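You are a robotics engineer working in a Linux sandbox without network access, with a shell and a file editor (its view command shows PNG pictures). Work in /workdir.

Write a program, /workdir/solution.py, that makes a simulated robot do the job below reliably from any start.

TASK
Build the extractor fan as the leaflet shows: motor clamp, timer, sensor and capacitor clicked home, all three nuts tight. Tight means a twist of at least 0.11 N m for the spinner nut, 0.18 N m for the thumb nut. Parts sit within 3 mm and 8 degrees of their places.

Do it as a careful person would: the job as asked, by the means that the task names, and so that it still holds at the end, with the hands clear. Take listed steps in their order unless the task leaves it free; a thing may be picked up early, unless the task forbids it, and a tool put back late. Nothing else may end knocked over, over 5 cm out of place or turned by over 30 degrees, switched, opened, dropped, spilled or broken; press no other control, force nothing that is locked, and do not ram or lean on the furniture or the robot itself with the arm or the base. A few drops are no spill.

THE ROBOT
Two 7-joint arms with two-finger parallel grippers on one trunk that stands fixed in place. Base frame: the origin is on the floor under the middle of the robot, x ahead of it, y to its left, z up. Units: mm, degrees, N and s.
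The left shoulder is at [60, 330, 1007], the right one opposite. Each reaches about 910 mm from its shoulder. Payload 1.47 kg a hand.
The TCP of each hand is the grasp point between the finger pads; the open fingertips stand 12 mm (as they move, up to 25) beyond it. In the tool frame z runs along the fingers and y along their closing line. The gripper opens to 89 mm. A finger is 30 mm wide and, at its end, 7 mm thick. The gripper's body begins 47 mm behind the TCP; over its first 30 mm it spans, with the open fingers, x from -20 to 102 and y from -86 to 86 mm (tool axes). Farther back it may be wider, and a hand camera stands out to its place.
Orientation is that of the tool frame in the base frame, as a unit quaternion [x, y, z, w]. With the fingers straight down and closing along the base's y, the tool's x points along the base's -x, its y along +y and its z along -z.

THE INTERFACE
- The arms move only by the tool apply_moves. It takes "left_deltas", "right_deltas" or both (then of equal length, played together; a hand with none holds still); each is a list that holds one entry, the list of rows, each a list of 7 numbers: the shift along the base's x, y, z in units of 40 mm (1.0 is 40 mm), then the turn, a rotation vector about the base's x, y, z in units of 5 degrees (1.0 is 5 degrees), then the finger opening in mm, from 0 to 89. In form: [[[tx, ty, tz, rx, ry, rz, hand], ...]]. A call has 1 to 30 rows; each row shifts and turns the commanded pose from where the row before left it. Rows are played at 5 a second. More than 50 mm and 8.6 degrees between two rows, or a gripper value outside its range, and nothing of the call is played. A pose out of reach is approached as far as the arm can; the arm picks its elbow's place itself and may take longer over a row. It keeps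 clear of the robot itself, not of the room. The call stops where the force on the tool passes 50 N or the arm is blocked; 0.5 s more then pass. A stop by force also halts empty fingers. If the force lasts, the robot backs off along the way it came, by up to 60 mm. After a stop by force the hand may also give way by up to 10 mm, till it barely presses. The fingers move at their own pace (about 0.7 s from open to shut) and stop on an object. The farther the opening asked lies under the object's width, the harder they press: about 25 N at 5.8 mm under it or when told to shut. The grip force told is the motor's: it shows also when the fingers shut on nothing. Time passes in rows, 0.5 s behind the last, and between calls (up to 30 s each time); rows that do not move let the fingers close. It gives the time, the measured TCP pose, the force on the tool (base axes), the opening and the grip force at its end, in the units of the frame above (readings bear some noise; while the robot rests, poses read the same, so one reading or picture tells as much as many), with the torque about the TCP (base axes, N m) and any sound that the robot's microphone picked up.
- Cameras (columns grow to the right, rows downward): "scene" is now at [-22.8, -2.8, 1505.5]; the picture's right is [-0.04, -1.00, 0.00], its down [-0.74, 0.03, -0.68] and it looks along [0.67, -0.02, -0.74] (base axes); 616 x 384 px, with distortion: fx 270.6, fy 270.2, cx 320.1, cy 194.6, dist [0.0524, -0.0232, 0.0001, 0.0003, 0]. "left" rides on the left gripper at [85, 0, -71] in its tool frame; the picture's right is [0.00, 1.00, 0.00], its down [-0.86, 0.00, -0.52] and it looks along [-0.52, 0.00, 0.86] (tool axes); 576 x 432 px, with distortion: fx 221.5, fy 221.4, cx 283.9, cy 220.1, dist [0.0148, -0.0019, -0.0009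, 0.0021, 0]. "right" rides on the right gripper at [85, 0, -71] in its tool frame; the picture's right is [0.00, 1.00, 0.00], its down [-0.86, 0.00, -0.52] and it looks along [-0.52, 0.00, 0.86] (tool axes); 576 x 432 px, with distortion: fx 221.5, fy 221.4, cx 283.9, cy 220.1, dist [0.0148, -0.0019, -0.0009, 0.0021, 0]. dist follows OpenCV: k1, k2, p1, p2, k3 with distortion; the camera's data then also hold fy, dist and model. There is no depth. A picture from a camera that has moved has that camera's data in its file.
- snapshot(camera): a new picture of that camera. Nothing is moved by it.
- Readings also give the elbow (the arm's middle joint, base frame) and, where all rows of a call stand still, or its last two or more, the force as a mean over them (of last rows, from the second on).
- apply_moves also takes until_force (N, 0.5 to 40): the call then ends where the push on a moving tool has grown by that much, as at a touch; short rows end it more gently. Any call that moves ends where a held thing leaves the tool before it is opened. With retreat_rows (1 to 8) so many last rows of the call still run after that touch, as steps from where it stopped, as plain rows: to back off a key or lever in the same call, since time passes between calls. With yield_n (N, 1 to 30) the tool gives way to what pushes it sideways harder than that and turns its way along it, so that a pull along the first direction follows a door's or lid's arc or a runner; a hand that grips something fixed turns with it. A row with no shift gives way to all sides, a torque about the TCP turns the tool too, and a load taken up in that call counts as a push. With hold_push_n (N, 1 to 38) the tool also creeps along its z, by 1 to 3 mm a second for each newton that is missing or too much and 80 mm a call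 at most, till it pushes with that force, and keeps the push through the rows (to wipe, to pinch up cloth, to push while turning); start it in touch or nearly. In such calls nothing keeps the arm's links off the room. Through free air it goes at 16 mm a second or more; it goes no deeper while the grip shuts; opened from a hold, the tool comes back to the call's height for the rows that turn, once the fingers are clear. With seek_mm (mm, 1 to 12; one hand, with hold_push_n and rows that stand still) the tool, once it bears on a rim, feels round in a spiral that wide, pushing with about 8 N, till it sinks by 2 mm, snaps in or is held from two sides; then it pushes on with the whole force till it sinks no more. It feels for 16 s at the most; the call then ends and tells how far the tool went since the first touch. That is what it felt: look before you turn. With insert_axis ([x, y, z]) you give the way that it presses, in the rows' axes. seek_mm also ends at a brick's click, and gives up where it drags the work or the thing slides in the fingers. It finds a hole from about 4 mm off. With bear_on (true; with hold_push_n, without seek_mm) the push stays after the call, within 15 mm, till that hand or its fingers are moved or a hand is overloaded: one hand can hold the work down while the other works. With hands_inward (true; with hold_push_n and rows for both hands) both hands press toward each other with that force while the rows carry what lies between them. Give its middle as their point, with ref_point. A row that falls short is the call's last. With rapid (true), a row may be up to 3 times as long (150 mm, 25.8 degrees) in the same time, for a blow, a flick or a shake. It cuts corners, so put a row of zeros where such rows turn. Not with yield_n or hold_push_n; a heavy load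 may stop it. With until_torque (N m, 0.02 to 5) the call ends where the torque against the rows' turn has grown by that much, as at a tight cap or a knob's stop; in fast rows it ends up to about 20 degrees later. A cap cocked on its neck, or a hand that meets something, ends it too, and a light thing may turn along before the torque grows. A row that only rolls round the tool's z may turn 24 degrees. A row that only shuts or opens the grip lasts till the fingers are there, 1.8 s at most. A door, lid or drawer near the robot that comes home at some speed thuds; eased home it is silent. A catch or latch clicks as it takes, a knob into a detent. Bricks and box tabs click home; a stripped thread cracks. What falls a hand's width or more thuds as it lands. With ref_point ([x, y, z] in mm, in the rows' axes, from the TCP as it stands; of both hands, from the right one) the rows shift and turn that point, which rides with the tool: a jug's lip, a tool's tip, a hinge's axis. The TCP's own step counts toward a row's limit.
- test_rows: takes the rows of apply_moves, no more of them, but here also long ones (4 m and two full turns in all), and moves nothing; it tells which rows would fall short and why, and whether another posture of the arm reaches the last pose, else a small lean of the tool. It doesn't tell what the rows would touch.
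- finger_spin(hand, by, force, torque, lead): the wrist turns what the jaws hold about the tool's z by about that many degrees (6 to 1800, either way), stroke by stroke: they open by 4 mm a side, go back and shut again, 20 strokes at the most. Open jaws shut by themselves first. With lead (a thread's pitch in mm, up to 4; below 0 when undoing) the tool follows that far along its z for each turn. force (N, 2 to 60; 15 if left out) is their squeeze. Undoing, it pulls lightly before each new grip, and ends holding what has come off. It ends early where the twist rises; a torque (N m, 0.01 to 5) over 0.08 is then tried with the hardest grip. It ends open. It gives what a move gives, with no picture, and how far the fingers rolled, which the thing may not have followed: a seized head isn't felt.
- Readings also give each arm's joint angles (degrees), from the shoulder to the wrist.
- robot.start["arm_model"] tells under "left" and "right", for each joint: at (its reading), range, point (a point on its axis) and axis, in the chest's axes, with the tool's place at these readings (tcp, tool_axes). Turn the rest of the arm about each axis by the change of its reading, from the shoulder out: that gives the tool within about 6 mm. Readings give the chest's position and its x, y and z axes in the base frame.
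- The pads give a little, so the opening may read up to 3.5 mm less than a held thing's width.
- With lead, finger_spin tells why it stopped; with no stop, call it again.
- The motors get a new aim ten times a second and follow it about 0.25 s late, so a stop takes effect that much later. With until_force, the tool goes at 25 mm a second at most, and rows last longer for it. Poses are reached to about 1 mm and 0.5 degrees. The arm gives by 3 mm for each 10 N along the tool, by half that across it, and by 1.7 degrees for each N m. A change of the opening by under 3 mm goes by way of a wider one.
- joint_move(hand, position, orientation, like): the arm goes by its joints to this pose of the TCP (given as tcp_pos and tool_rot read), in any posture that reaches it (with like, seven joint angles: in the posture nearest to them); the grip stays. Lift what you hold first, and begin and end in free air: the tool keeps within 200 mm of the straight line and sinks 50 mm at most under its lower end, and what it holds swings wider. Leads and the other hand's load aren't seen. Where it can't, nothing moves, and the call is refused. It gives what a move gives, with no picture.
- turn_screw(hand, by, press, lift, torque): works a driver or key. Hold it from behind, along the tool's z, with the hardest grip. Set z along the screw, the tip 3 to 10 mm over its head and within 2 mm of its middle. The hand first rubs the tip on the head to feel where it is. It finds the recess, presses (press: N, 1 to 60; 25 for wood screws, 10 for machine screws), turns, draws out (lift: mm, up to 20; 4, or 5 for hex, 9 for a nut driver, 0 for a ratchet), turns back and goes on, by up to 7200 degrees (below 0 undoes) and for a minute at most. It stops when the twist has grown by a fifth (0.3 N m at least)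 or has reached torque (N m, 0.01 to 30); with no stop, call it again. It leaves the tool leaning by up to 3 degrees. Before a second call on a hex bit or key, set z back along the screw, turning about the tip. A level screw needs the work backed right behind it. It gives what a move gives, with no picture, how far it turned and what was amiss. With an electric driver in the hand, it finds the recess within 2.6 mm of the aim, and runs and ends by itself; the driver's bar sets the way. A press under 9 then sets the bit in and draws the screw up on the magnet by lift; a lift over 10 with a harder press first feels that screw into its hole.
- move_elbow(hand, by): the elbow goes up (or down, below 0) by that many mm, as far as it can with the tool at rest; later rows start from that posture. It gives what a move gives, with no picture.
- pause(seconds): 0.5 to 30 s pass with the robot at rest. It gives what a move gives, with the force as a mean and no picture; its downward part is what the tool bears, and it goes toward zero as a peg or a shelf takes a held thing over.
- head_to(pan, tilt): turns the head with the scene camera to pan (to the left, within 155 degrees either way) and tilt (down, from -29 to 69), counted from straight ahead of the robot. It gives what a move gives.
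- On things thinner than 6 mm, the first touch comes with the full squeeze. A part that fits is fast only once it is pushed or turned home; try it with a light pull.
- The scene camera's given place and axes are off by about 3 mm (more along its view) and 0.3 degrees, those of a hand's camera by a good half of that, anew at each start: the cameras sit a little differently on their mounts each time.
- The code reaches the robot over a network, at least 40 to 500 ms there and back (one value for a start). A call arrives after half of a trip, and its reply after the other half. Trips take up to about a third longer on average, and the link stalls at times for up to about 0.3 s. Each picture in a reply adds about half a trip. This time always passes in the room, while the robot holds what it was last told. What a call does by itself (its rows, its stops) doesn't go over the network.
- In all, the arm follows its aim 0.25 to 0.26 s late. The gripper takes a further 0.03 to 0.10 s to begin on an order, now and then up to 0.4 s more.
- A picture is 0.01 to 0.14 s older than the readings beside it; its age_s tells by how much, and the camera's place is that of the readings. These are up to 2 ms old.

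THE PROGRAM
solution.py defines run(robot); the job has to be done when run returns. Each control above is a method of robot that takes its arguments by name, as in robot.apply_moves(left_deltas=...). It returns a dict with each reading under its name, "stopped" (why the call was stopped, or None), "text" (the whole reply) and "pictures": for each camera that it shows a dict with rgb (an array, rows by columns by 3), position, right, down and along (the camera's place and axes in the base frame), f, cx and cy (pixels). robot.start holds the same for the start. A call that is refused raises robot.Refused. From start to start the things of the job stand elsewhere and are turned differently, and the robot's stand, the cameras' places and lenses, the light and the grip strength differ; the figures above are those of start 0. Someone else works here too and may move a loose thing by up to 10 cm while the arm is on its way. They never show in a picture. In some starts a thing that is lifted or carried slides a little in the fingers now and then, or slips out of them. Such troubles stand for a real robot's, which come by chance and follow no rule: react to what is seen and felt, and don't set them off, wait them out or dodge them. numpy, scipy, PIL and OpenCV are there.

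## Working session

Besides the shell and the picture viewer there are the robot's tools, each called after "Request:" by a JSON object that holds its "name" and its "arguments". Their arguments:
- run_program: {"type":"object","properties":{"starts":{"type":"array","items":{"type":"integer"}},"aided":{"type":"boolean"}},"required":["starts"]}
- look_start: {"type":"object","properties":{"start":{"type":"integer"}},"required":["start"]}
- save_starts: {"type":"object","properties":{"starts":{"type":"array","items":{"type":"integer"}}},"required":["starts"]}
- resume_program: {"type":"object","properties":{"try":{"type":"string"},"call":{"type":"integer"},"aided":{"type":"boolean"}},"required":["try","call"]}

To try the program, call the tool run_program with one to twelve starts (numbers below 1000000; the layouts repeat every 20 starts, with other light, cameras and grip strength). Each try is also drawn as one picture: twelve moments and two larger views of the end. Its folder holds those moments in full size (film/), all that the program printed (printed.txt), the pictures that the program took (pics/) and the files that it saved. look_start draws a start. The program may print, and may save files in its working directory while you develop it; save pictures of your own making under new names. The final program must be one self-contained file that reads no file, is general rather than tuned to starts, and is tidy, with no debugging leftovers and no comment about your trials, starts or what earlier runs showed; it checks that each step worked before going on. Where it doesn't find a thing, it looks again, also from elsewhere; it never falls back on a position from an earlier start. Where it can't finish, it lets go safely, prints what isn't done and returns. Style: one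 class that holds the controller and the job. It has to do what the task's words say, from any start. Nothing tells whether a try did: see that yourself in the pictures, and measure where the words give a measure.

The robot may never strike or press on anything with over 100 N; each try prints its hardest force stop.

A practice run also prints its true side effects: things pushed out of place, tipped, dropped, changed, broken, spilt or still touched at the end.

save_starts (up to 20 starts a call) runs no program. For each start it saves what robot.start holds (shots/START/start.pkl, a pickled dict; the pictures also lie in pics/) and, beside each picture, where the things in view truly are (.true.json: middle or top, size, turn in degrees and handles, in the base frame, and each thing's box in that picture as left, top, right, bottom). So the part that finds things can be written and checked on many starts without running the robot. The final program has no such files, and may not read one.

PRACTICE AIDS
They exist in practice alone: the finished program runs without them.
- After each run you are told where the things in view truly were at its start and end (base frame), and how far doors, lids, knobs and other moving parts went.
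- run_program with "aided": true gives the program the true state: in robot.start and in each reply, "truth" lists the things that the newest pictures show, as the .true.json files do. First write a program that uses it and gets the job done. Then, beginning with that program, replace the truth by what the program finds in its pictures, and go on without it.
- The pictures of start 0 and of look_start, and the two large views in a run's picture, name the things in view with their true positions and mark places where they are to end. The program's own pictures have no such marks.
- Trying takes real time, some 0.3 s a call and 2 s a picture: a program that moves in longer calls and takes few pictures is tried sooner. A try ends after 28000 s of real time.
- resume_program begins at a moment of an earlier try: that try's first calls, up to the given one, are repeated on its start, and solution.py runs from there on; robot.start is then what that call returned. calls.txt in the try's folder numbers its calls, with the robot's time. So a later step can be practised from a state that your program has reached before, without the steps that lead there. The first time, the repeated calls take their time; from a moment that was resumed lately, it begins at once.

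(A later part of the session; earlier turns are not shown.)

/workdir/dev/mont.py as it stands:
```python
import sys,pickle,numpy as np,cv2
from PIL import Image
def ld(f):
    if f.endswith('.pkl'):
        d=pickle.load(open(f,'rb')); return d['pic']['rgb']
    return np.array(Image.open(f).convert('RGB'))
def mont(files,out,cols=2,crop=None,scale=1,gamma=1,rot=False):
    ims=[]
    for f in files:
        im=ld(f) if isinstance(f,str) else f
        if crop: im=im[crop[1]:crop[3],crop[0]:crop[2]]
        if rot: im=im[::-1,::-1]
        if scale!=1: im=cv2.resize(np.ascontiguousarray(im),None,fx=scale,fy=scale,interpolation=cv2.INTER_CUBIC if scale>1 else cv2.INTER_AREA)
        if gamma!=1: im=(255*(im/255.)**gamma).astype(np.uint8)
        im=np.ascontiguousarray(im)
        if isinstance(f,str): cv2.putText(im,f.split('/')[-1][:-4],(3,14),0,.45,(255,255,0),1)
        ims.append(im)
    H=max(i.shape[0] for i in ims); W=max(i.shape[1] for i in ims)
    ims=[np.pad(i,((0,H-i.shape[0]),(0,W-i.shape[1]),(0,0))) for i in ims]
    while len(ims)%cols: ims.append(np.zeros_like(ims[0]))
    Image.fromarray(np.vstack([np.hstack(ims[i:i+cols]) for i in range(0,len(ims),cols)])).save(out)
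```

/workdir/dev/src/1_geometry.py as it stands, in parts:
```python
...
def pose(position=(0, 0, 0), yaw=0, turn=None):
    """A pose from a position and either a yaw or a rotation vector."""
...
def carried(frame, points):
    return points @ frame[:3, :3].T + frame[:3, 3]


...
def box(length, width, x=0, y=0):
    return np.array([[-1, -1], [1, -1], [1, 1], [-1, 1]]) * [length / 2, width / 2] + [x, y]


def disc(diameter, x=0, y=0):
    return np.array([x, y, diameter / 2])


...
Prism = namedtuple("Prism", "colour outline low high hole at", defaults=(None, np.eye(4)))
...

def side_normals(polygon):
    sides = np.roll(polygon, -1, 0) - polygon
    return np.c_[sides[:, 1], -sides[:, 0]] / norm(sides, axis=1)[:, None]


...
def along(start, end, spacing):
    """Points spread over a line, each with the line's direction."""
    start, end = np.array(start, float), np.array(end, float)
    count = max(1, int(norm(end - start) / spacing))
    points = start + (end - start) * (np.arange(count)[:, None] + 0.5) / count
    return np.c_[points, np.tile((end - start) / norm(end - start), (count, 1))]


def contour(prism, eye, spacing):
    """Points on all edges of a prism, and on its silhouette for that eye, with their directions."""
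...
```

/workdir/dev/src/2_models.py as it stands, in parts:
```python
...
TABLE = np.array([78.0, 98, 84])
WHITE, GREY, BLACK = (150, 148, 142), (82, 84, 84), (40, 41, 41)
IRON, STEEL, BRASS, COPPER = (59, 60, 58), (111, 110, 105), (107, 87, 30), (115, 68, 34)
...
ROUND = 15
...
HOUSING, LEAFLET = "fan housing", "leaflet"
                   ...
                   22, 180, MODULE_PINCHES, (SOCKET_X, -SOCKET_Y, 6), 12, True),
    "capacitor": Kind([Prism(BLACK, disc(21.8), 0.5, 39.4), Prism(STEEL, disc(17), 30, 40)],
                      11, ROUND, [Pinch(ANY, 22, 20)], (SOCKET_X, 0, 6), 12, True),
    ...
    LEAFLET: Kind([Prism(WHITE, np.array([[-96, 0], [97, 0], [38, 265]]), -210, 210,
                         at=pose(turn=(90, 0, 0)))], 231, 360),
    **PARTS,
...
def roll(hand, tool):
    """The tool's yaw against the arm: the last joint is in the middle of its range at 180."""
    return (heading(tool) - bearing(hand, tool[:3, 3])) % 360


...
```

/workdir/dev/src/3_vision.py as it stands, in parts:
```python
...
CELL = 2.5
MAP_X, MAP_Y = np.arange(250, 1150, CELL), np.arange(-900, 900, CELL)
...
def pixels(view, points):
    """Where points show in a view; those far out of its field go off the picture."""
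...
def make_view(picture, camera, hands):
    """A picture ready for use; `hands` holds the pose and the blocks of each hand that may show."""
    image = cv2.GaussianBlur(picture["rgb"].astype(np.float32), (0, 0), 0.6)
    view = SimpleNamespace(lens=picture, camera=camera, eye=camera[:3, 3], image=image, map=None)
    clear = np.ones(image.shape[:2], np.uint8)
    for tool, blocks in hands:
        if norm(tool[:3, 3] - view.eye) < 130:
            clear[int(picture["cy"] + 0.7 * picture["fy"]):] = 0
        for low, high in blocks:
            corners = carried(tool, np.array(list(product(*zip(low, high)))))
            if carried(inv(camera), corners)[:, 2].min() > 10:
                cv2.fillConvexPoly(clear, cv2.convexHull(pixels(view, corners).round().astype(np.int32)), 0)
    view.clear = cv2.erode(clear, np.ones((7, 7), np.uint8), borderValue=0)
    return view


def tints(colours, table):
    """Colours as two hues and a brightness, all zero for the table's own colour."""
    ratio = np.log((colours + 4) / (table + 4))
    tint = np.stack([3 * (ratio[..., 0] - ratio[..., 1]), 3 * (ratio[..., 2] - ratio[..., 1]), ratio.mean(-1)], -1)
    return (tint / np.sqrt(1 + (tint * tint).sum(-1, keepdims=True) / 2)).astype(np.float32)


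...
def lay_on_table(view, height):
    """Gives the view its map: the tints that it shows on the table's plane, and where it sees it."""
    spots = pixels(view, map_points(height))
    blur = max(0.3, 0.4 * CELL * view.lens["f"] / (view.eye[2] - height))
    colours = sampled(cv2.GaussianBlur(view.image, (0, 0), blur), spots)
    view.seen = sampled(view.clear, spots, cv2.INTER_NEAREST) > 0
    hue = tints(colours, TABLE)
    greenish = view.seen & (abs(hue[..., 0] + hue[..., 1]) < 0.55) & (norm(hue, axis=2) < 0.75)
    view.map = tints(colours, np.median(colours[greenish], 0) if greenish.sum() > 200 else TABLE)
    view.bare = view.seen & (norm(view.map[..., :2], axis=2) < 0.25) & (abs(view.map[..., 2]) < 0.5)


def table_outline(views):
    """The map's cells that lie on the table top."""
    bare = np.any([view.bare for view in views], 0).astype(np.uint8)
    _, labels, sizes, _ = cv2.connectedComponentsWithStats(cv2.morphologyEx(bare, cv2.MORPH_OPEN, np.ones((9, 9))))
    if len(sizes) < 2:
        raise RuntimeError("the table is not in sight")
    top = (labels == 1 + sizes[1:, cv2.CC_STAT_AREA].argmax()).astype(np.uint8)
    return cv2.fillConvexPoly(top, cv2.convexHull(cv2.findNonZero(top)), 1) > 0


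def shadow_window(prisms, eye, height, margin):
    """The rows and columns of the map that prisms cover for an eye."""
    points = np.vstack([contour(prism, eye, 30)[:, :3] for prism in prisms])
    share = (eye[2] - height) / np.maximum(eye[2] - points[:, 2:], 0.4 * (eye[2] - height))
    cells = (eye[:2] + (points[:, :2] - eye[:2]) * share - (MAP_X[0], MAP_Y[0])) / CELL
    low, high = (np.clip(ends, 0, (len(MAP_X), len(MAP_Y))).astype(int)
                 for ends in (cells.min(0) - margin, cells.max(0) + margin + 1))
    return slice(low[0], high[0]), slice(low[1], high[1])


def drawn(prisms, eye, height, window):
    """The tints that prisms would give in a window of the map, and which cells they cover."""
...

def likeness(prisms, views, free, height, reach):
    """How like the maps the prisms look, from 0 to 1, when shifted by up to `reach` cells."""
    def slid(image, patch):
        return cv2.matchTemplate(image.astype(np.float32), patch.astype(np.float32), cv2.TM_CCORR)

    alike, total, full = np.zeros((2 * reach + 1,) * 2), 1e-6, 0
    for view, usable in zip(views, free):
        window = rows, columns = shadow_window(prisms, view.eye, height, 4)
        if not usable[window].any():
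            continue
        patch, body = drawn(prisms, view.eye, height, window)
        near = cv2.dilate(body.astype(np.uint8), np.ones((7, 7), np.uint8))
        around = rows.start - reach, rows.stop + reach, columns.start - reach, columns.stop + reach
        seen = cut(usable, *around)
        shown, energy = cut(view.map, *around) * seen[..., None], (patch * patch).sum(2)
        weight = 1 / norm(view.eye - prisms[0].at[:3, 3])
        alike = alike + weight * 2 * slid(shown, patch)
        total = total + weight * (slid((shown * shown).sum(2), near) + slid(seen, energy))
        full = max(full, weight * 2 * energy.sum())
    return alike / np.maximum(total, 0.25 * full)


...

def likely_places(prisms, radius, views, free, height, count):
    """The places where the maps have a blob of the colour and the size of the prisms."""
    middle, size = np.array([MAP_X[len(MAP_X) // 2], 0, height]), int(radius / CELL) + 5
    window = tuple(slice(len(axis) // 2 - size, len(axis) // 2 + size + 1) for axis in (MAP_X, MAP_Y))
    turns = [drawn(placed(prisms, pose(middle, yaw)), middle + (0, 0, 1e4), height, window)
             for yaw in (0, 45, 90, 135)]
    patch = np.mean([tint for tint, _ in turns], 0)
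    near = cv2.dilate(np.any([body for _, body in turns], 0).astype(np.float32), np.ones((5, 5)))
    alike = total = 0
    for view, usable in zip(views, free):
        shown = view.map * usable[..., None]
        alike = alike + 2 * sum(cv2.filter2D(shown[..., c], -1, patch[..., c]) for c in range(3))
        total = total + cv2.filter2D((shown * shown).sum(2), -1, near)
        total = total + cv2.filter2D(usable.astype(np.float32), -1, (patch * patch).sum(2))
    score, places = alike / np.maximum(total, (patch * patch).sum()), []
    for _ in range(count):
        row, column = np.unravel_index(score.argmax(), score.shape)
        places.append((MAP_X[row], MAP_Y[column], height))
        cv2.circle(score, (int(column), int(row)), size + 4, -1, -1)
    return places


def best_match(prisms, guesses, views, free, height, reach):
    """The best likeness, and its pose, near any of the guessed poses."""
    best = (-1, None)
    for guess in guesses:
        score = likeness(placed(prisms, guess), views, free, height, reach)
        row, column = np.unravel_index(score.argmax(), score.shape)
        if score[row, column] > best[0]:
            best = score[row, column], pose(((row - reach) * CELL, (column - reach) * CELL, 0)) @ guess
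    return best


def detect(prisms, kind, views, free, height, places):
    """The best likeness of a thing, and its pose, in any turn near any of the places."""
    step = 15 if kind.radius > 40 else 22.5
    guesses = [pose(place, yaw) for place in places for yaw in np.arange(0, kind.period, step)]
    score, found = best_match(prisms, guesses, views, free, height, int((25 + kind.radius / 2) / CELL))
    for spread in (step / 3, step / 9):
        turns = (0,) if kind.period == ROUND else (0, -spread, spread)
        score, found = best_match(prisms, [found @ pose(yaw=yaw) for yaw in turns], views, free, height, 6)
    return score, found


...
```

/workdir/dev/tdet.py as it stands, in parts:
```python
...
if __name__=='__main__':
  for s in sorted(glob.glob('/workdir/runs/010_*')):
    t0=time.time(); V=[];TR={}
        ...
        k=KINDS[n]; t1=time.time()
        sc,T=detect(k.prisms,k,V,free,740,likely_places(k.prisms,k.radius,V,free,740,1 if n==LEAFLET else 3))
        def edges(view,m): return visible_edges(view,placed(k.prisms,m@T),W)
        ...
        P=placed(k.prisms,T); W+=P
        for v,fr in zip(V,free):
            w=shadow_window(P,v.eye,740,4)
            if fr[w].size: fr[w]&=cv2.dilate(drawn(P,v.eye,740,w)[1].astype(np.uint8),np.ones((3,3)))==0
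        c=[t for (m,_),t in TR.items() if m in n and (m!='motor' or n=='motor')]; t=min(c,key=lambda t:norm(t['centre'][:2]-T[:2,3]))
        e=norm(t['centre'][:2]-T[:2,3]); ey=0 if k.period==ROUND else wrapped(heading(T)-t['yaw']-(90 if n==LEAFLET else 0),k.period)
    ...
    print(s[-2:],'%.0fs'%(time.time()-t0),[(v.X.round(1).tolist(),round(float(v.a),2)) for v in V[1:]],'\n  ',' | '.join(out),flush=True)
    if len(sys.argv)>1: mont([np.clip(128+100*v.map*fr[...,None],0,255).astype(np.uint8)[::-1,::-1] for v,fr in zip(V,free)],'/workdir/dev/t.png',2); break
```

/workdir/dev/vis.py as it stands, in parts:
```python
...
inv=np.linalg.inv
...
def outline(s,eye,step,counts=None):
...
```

View /workdir/dev/t.png

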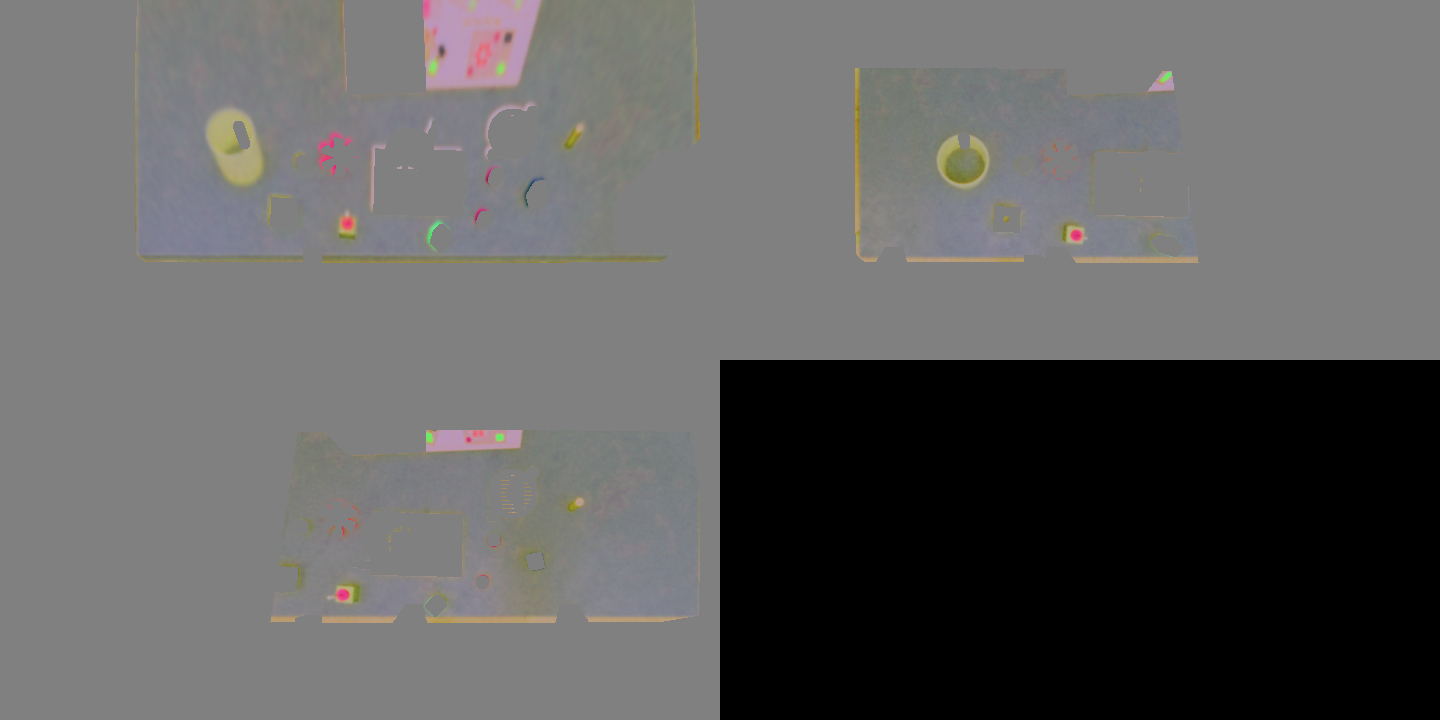

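```bash
cd /workdir; python3 - <<'E'
import re
p='dev/src/3_vision.py'; s=open(p).read()
a=s.index('def likely_places'); b=s.index('def best_match')
s=s[:a]+'''def likely_places(kind, views, free, height, count):
    """The places where the maps have the most of a thing's main colours."""
    wanted = tints(0.85 * np.array([prism.colour for prism in kind.prisms[:2]]), TABLE)
    alike, seen = 0, 0.3
    for view, usable in zip(views, free):
        match = 2 * view.map @ wanted.T / ((view.map ** 2).sum(2, keepdims=True) + (wanted ** 2).sum(1))
        alike, seen = alike + np.maximum(match.max(2), 0) ** 2 * usable, seen + usable
    size = min(kind.radius, 100) / CELL
    score, places = cv2.GaussianBlur(alike / seen, (0, 0), 0.6 * size), []
    for _ in range(count):
        row, column = np.unravel_index(score.argmax(), score.shape)
        places.append((MAP_X[row], MAP_Y[column], height))
        cv2.circle(score, (int(column), int(row)), int(size + 10), -1, -1)
    return places


'''+s[b:]
s=s.replace('''    bare = np.any([view.bare for view in views], 0).astype(np.uint8)
''','''    bare = np.any([view.bare for view in views], 0) & np.all([view.bare | ~view.seen for view in views], 0)
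    bare = bare.astype(np.uint8)
''')
s=s.replace("0.25 * full","0.6 * full")
s=s.replace('''    guesses = [pose(place, yaw) for place in places for yaw in np.arange(0, kind.period, step)]
    score, found = best_match(prisms, guesses, views, free, height, int((25 + kind.radius / 2) / CELL))
    for spread in (step / 3, step / 9):
        turns = (0,) if kind.period == ROUND else (0, -spread, spread)
        score, found = best_match(prisms, [found @ pose(yaw=yaw) for yaw in turns], views, free, height, 6)
''','''    yaws = np.arange(0, kind.period, step) - kind.period // 2 // step * step
    guesses = [pose(place, yaw) for place in places for yaw in yaws]
    score, found = best_match(prisms, guesses, views, free, height, int((30 + kind.radius / 3) / CELL))
    for spread in (step, step / 2, step / 4, step / 8):
        turns = (0,) if kind.period == ROUND else (0, -spread, spread)
        score, found = best_match(prisms, [found @ pose(yaw=yaw) for yaw in turns], views, free, height, 8)
''')
open(p,'w').write(s)
p='dev/src/2_models.py'; s=open(p).read()
s=s.replace("231, 360),","231, 120),")
open(p,'w').write(s)
p='dev/tdet.py'; s=open(p).read()
s=s.replace("likely_places(k.prisms,k.radius,V,free,740,1 if n==LEAFLET else 3)","likely_places(k,V,free,740,2 if k.radius>100 else 5)").replace("{n[:5]}","{n[-5:]}")
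open(p,'w').write(s)
E
python3 dev/tdet.py | grep -v '\[('
```

```text
   aflet 0.86/0.90 4,0 | using 0.91/0.73 1,1 | rille 0.88/0.87 3,1 |  ring 0.83/0.76 1 | eller 0.92/0.71 1,0 | clamp 0.85/0.54 1,2 | motor 0.84/0.48 2,1 | timer 0.86/0.84 1,2 | ensor 0.91/0.91 1,-1 | r nut 0.85/0.77 1 | b nut 0.88/0.63 4 | b nut 0.84/0.67 0 | citor 0.80/0.97 2
   aflet 0.85/0.66 4,-1 | using 0.90/0.57 2,0 | rille 0.85/0.98 1,-0 |  ring 0.80/0.60 2 | eller 0.92/0.71 2,0 | clamp 0.88/0.53 2,-1 | motor 0.84/0.53 3,2 | timer 0.92/0.73 1,-18 | ensor 0.90/0.90 1,-2 | r nut 0.84/0.59 1 | b nut 0.92/0.63 0 | b nut 0.92/0.48 4 | citor 0.75/0.71 1
   aflet 0.85/0.64 4,-0 | using 0.88/0.55 3,-0 | rille 0.84/0.99 1,-0 |  ring 0.81/0.77 3 | eller 0.93/0.70 2,0 | clamp 0.88/0.70 3,-0 | motor 0.84/0.51 2,-2 | timer 0.89/0.94 1,-0 | ensor 0.86/0.29 9,34 | r nut 0.87/0.62 3 | b nut 0.89/0.50 5 | b nut 0.87/0.42 1 | citor 0.75/1.00 2
   aflet 0.55/0.11 293,8 | using 0.54/0.15 323,178 | rille 0.57/0.02 664,-66 |  ring 0.77/0.79 3 | eller 0.92/0.95 3,0 | clamp 0.80/0.69 4,0 | motor 0.81/0.42 3,-7 | timer 0.87/0.92 2,-1 | ensor 0.89/0.84 2,-1 | r nut 0.83/0.95 3 | b nut 0.43/0.12 453 | b nut 0.38/0.43 498 | citor 0.53/0.39 397
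   aflet 0.85/0.64 4,0 | using 0.88/0.61 3,0 | rille 0.86/0.96 2,-0 |  ring 0.82/0.90 4 | eller 0.94/0.81 4,1 | clamp 0.88/0.72 4,-0 | motor 0.86/0.60 4,-2 | timer 0.93/0.83 2,-0 | ensor 0.92/0.83 3,0 | r nut 0.91/0.96 4 | b nut 0.95/0.90 2 | b nut 0.91/0.59 5 | citor 0.79/0.62 2
   aflet 0.86/0.00 115,10 | using 0.89/0.53 3,0 | rille 0.84/0.75 3,-0 |  ring 0.82/0.85 2 | eller 0.90/0.94 2,0 | clamp 0.84/0.81 2,0 | motor 0.76/0.46 6,8 | timer 0.89/0.82 1,2 | ensor 0.91/0.91 3,-0 | r nut 0.79/1.00 2 | b nut 0.90/0.77 4 | b nut 0.89/0.73 2 | citor 0.40/0.16 429
   aflet 0.85/0.68 4,-0 | using 0.92/0.54 2,-0 | rille 0.89/0.88 2,-0 |  ring 0.88/0.67 1 | eller 0.92/0.69 1,0 | clamp 0.90/0.77 1,1 | motor 0.86/0.60 3,-1 | timer 0.84/0.91 1,4 | ensor 0.83/0.51 0,0 | r nut 0.87/1.00 0 | b nut 0.94/0.92 1 | b nut 0.94/0.54 3 | citor 0.78/0.88 2
   aflet 0.85/0.68 2,0 | using 0.89/0.74 1,-0 | rille 0.85/0.80 2,1 |  ring 0.80/0.90 3 | eller 0.93/0.82 2,0 | clamp 0.86/0.96 1,-0 | motor 0.76/0.56 3,1 | timer 0.82/0.79 2,-4 | ensor 0.88/0.78 3,-6 | r nut 0.80/0.83 1 | b nut 0.83/0.95 1 | b nut 0.82/0.71 2 | citor 0.65/0.70 2
   aflet 0.85/0.51 2,-0 | using 0.91/0.62 2,0 | rille 0.86/0.76 1,0 |  ring 0.78/0.87 3 | eller 0.93/0.84 2,1 | clamp 0.86/0.91 3,0 | motor 0.86/0.57 2,-0 | timer 0.79/0.85 2,-1 | ensor 0.90/0.90 2,1 | r nut 0.88/0.82 3 | b nut 0.91/0.76 3 | b nut 0.90/0.83 2 | citor 0.59/0.13 271
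   aflet 0.86/0.51 5,0 | using 0.90/0.47 4,-0 | rille 0.88/0.87 3,-0 |  ring 0.84/0.85 2 | eller 0.93/0.72 2,-1 | clamp 0.84/0.73 2,-0 | motor 0.80/0.46 4,2 | timer 0.92/0.61 2,0 | ensor 0.93/0.93 3,-2 | r nut 0.86/0.79 2 | b nut 0.93/0.67 2 | b nut 0.93/0.57 3 | citor 0.80/0.93 3
   aflet 0.85/0.75 5,-0 | using 0.88/0.65 3,0 | rille 0.88/1.00 2,-0 |  ring 0.85/0.74 2 | eller 0.92/0.64 2,-1 | clamp 0.88/0.62 2,1 | motor 0.82/0.53 3,-1 | timer 0.90/0.80 2,-1 | ensor 0.80/0.80 3,3 | r nut 0.82/0.91 3 | b nut 0.94/0.67 2 | b nut 0.92/0.62 2 | citor 0.84/1.00 2
   aflet 0.85/0.00 110,9 | using 0.93/0.56 3,0 | rille 0.89/0.98 2,0 |  ring 0.84/0.90 2 | eller 0.94/0.68 2,-0 | clamp 0.87/0.66 2,-0 | motor 0.86/0.45 1,-2 | timer 0.67/0.54 8,38 | ensor 0.93/0.76 0,1 | r nut 0.87/1.00 2 | b nut 0.95/0.76 3 | b nut 0.91/0.79 2 | citor 0.35/0.29 461
```

```bash
cd /workdir; python3 - <<'E'
p='dev/src/3_vision.py'; s=open(p).read()
a=s.index('def table_outline'); b=s.index('def shadow_window')
s=s[:a]+'''def table_outline(views):
    """The map's cells that lie on the table top."""
    bare = np.any([view.bare for view in views], 0) & np.all([view.bare | ~view.seen for view in views], 0)
    top = cv2.morphologyEx(bare.astype(np.uint8), cv2.MORPH_OPEN, np.ones((15, 15)))
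    if not top.any():
        raise RuntimeError("the table is not in sight")
    return cv2.fillConvexPoly(top, cv2.convexHull(cv2.findNonZero(top)), 1) > 0


'''+s[b:]
open(p,'w').write(s)
p='dev/tdet.py'; s=open(p).read()
s=s.replace("for s in sorted(glob.glob('/workdir/runs/010_*')):","ims=[]\n  for s in [f'/workdir/runs/010_start{a}' for a in sys.argv[1:]] or sorted(glob.glob('/workdir/runs/010_*')):")
s=s.replace("    if len(sys.argv)>1: mont([np.clip(128+100*v.map*fr[...,None],0,255).astype(np.uint8)[::-1,::-1] for v,fr in zip(V,free)],'/workdir/dev/t.png',2); break","    ims+=[np.clip(128+100*v.map*(.25+.75*fr[...,None]),0,255).astype(np.uint8)[::-1,::-1] for v,fr in zip(V[::2],free[::2])]\n  if len(sys.argv)>1: mont(ims,'/workdir/dev/t.png',2)")
open(p,'w').write(s)
E
python3 -m cProfile -s tottime dev/tdet.py 28 33 39 | grep -v '\[(' | head -18 | cut -c1-330
```

```text
   aflet 0.86/0.00 115,10 | using 0.89/0.53 3,0 | rille 0.84/0.75 3,-0 |  ring 0.82/0.85 2 | eller 0.90/0.94 2,0 | clamp 0.84/0.81 2,0 | motor 0.76/0.46 6,8 | timer 0.89/0.82 1,2 | ensor 0.91/0.91 3,-0 | r nut 0.79/1.00 2 | b nut 0.90/0.77 4 | b nut 0.89/0.73 2 | citor 0.40/0.16 429
   aflet 0.85/0.51 2,-0 | using 0.91/0.62 2,0 | rille 0.86/0.76 1,0 |  ring 0.78/0.87 3 | eller 0.93/0.84 2,1 | clamp 0.86/0.91 3,0 | motor 0.86/0.57 2,-0 | timer 0.79/0.85 2,-1 | ensor 0.90/0.90 2,1 | r nut 0.88/0.82 3 | b nut 0.91/0.76 3 | b nut 0.90/0.83 2 | citor 0.59/0.13 271
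   aflet 0.85/0.00 110,9 | using 0.93/0.56 3,0 | rille 0.89/0.98 2,0 |  ring 0.84/0.90 2 | eller 0.94/0.68 2,-0 | clamp 0.87/0.66 2,-0 | motor 0.86/0.45 1,-2 | timer 0.67/0.54 8,38 | ensor 0.93/0.76 0,1 | r nut 0.87/1.00 2 | b nut 0.95/0.76 3 | b nut 0.91/0.79 2 | citor 0.35/0.29 461
         21739167 function calls (21723592 primitive calls) in 84.217 seconds

   Ordered by: internal time

   ncalls  tottime  percall  cumtime  percall filename:lineno(function)
    10005   14.620    0.001   14.620    0.001 {matchTemplate}
    59089    8.071    0.000   14.282    0.000 <string>:93(crossing)
   341238    7.217    0.000    9.612    0.000 _index_tricks_impl.py:344(__getitem__)
   318135    6.730    0.000    6.730    0.000 {method 'reduce' of 'numpy.ufunc' objects}
   237387    6.154    0.000   19.254    0.000 <string>:124(along)
     4130    5.515    0.001   21.406    0.005 <string>:107(cast)
    23185    3.526    0.000   31.037    0.001 <string>:132(contour)
   516079    2.633    0.000    4.951    0.000 _linalg.py:2623(norm)
    54275    1.908    0.000    2.667    0.000 numeric.py:1219(roll)
  2179512    1.752    0.000    1.752    0.000 {built-in method numpy.array}
```

View /workdir/dev/t.png

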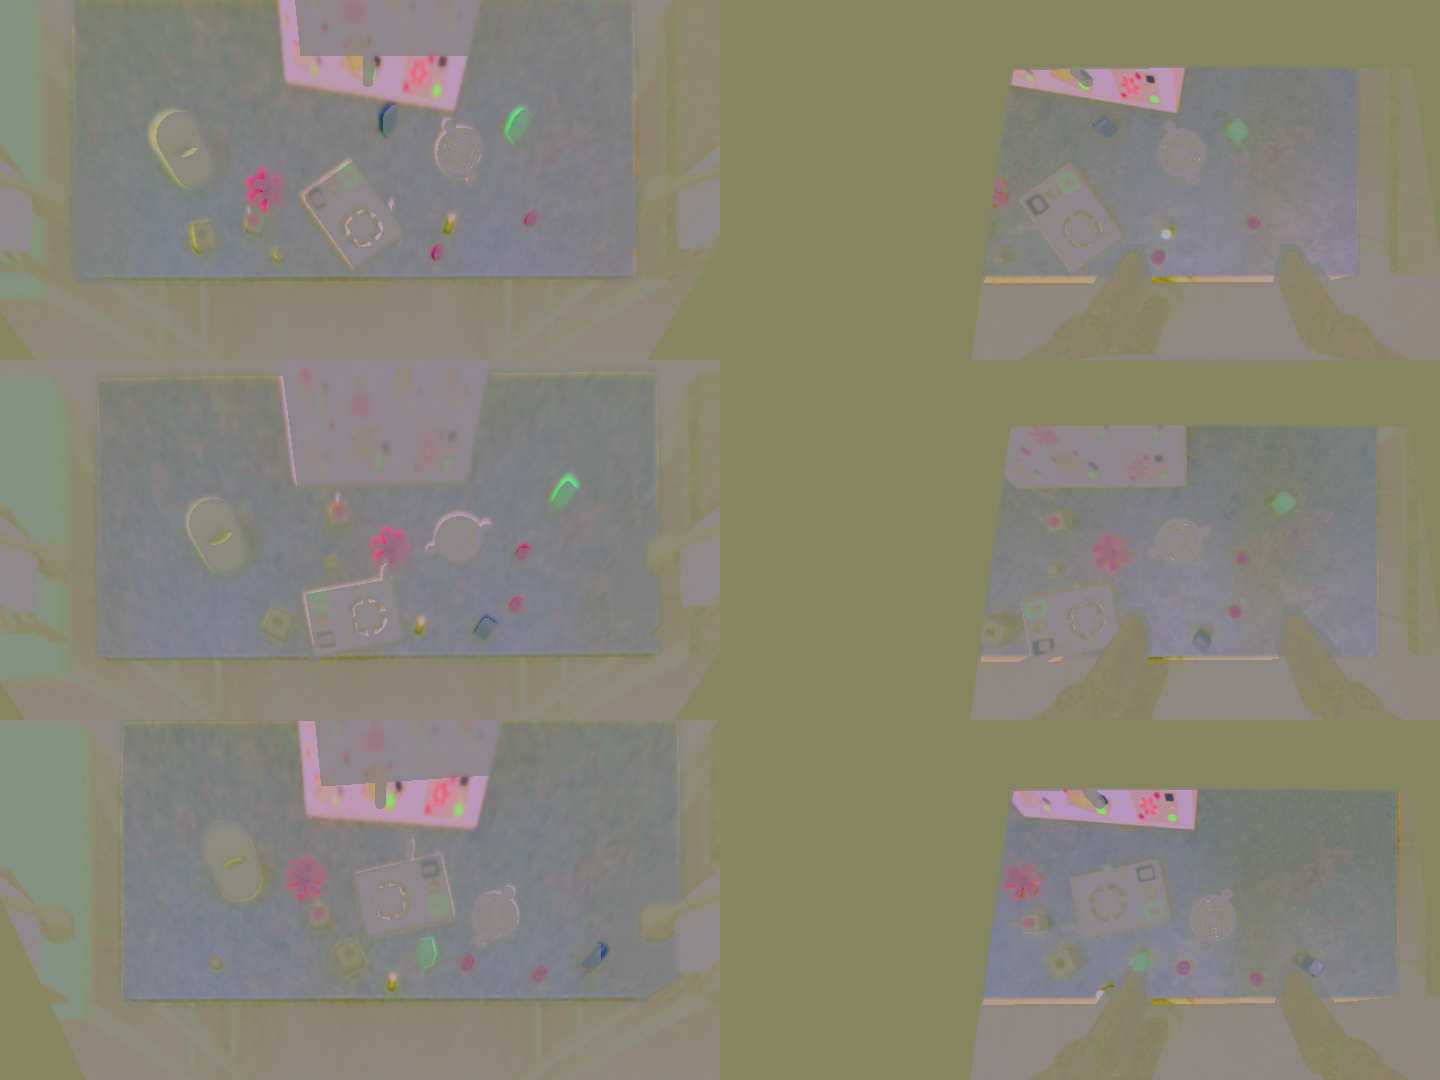

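```bash
cd /workdir; python3 - <<'E'
p='dev/src/1_geometry.py'; s=open(p).read()
s=s.replace('''def side_normals''','''def corners(prism):
    shape = prism.outline if prism.outline.ndim == 2 else box(*[2 * prism.outline[2]] * 2, *prism.outline[:2])
    return carried(prism.at, np.array([(x, y, z) for x, y in shape for z in (prism.low, prism.high)]))


def side_normals''')
s=s.replace('''    sides = np.roll(polygon, -1, 0) - polygon
    return np.c_[sides[:, 1], -sides[:, 0]] / norm(sides, axis=1)[:, None]''','''    sides = np.diff(polygon, axis=0, append=polygon[:1])
    return sides[:, ::-1] * (1, -1) / np.hypot(*sides.T)[:, None]''')
s=s.replace('''    return np.c_[points, np.tile((end - start) / norm(end - start), (count, 1))]''','''    return np.hstack([points, 0 * points + (end - start) / norm(end - start)])''')
open(p,'w').write(s)
p='dev/src/3_vision.py'; s=open(p).read()
s=s.replace("np.vstack([contour(prism, eye, 30)[:, :3] for prism in prisms])","np.vstack([corners(prism) for prism in prisms])")
s=s.replace('''            corners = carried(tool, np.array(list(product(*zip(low, high)))))
            if carried(inv(camera), corners)[:, 2].min() > 10:
                cv2.fillConvexPoly(clear, cv2.convexHull(pixels(view, corners).round().astype(np.int32)), 0)''','''            points = carried(tool, np.array(list(product(*zip(low, high)))))
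            if carried(inv(camera), points)[:, 2].min() > 10:
                cv2.fillConvexPoly(clear, cv2.convexHull(pixels(view, points).round().astype(np.int32)), 0)''')
s=s.replace("(abs(view.map[..., 2]) < 0.5)","(abs(view.map[..., 2]) < 0.33)")
s=s.replace('''    for view, usable in zip(views, free):
        window = rows, columns = shadow_window(prisms, view.eye, height, 4)''','''    border = 3 + int(np.ptp(corners(prisms[0]), axis=0).max() / 30)
    for view, usable in zip(views, free):
        window = rows, columns = shadow_window(prisms, view.eye, height, border + 1)''')
s=s.replace("near = cv2.dilate(body.astype(np.uint8), np.ones((7, 7), np.uint8))","near = cv2.dilate(body.astype(np.uint8), np.ones((2 * border + 1,) * 2))")
s=s.replace('''def likeness(''','''def covered(prisms, view, height):
    """The cells of the map that prisms cover in a view, with a border."""
    cells, window = np.zeros(view.seen.shape, np.uint8), shadow_window(prisms, view.eye, height, 1)
    if cells[window].size:
        cells[window] = drawn(prisms, view.eye, height, window)[1]
    return cv2.dilate(cells, np.ones((5, 5))) > 0


def likeness(''')
open(p,'w').write(s)
p='dev/src/2_models.py'; s=open(p).read()
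s=s.replace("Prism(STEEL, disc(17), 30, 40)","Prism(WHITE, disc(17), 30, 40)")
open(p,'w').write(s)
p='dev/tdet.py'; s=open(p).read()
s=s.replace("2 if k.radius>100 else 5)","2 if k.radius>100 else 3 if k.radius>40 else 8 if k.period==ROUND else 5)")
a=s.index("        for v,fr in zip(V,free):"); b=s.index("        c=[t for")
s=s[:a]+"        for v,fr in zip(V,free): fr&=~covered(P,v,740)\n"+s[b:]
open(p,'w').write(s)
E
python3 dev/tdet.py | cut -c1-300| sed 's/\[(.*//' | paste - - 
```

```text
20 21s 	   aflet 0.86/0.90 4,0 | using 0.91/0.73 1,1 | rille 0.87/0.87 3,1 |  ring 0.78/0.76 1 | eller 0.92/0.71 1,0 | clamp 0.85/0.54 1,2 | motor 0.83/0.49 2,1 | timer 0.85/0.84 1,2 | ensor 0.91/0.91 1,-1 | r nut 0.85/0.77 1 | b nut 0.88/0.63 4 | b nut 0.84/0.67 0 | citor 0.77/0.97 2
21 24s 	   aflet 0.84/0.66 4,-1 | using 0.90/0.57 2,0 | rille 0.84/0.98 1,-0 |  ring 0.76/0.60 2 | eller 0.92/0.71 2,0 | clamp 0.87/0.53 2,-0 | motor 0.84/0.53 3,2 | timer 0.91/0.87 0,-10 | ensor 0.90/0.90 1,-2 | r nut 0.84/0.59 1 | b nut 0.92/0.63 0 | b nut 0.92/0.48 4 | citor 0.79/0.71 1
23 25s 	   aflet 0.85/0.64 4,-0 | using 0.86/0.55 3,-0 | rille 0.83/0.99 1,-0 |  ring 0.75/0.78 3 | eller 0.92/0.70 2,0 | clamp 0.87/0.70 3,0 | motor 0.84/0.51 2,-2 | timer 0.87/0.94 1,-0 | ensor 0.85/0.29 9,34 | r nut 0.87/0.62 3 | b nut 0.89/0.50 5 | b nut 0.87/0.42 1 | citor 0.72/1.00 2
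24 27s 	   aflet 0.84/0.62 2,-0 | using 0.90/0.68 2,0 | rille 0.87/0.82 1,-1 |  ring 0.71/0.75 3 | eller 0.90/0.85 3,0 | clamp 0.78/0.67 4,1 | motor 0.83/0.49 3,-2 | timer 0.86/0.92 2,-1 | ensor 0.90/0.84 2,-1 | r nut 0.83/0.95 3 | b nut 0.90/0.55 4 | b nut 0.89/0.74 3 | citor 0.78/0.69 3
25 24s 	   aflet 0.83/0.64 4,0 | using 0.87/0.61 3,0 | rille 0.85/0.96 2,-0 |  ring 0.75/0.90 4 | eller 0.93/0.81 4,1 | clamp 0.87/0.72 4,-0 | motor 0.86/0.60 4,-2 | timer 0.92/0.83 2,-0 | ensor 0.91/0.89 2,0 | r nut 0.91/0.96 4 | b nut 0.95/0.90 2 | b nut 0.91/0.59 5 | citor 0.81/0.62 2
28 19s 	   aflet 0.83/0.92 5,0 | using 0.88/0.53 3,0 | rille 0.84/0.75 3,-0 |  ring 0.77/0.85 2 | eller 0.89/0.94 2,0 | clamp 0.83/0.79 2,-0 | motor 0.75/0.46 6,8 | timer 0.88/0.82 1,2 | ensor 0.90/0.91 3,-0 | r nut 0.79/1.00 2 | b nut 0.90/0.77 4 | b nut 0.89/0.73 2 | citor 0.75/0.62 2
30 20s 	   aflet 0.83/0.68 4,-0 | using 0.89/0.54 2,-0 | rille 0.89/0.88 2,-0 |  ring 0.85/0.67 1 | eller 0.92/0.69 1,0 | clamp 0.89/0.77 1,1 | motor 0.85/0.60 3,-1 | timer 0.84/0.97 1,2 | ensor 0.82/0.51 0,0 | r nut 0.87/1.00 0 | b nut 0.94/0.92 1 | b nut 0.94/0.54 3 | citor 0.82/0.88 2
31 22s 	   aflet 0.84/0.68 2,0 | using 0.88/0.74 1,-0 | rille 0.84/0.80 2,1 |  ring 0.74/0.88 3 | eller 0.93/0.82 2,0 | clamp 0.84/0.96 1,-0 | motor 0.75/0.56 3,0 | timer 0.81/0.79 2,-4 | ensor 0.87/0.78 3,-6 | r nut 0.80/0.83 2 | b nut 0.83/0.95 1 | b nut 0.82/0.71 2 | citor 0.68/0.70 2
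33 24s 	   aflet 0.85/0.51 2,-0 | using 0.88/0.62 2,0 | rille 0.85/0.76 1,0 |  ring 0.71/0.87 3 | eller 0.93/0.84 2,1 | clamp 0.85/0.91 3,0 | motor 0.85/0.57 2,-0 | timer 0.78/0.85 2,-1 | ensor 0.88/0.95 1,-0 | r nut 0.88/0.82 3 | b nut 0.91/0.76 3 | b nut 0.90/0.83 2 | citor 0.84/0.75 2
35 18s 	   aflet 0.85/0.51 5,0 | using 0.88/0.47 4,-0 | rille 0.86/0.87 3,-0 |  ring 0.79/0.85 2 | eller 0.92/0.72 2,-1 | clamp 0.82/0.72 2,0 | motor 0.79/0.46 4,2 | timer 0.92/0.61 2,0 | ensor 0.93/0.93 3,-2 | r nut 0.86/0.79 2 | b nut 0.93/0.67 2 | b nut 0.93/0.57 3 | citor 0.80/0.93 3
37 20s 	   aflet 0.84/0.75 5,-0 | using 0.84/0.66 4,0 | rille 0.87/1.00 2,-0 |  ring 0.81/0.76 3 | eller 0.92/0.66 2,-1 | clamp 0.86/0.66 2,3 | motor 0.82/0.53 3,-1 | timer 0.90/0.80 2,-1 | ensor 0.80/0.80 3,3 | r nut 0.82/0.91 3 | b nut 0.94/0.67 2 | b nut 0.92/0.62 2 | citor 0.83/1.00 2
39 17s 	   aflet 0.83/0.59 1,1 | using 0.92/0.56 3,0 | rille 0.88/0.98 2,0 |  ring 0.79/0.90 2 | eller 0.93/0.68 2,-0 | clamp 0.87/0.66 2,-0 | motor 0.85/0.45 1,-2 | timer 0.66/0.54 8,38 | ensor 0.93/0.76 0,1 | r nut 0.87/1.00 2 | b nut 0.95/0.76 3 | b nut 0.91/0.79 2 | citor 0.78/0.69 1
```

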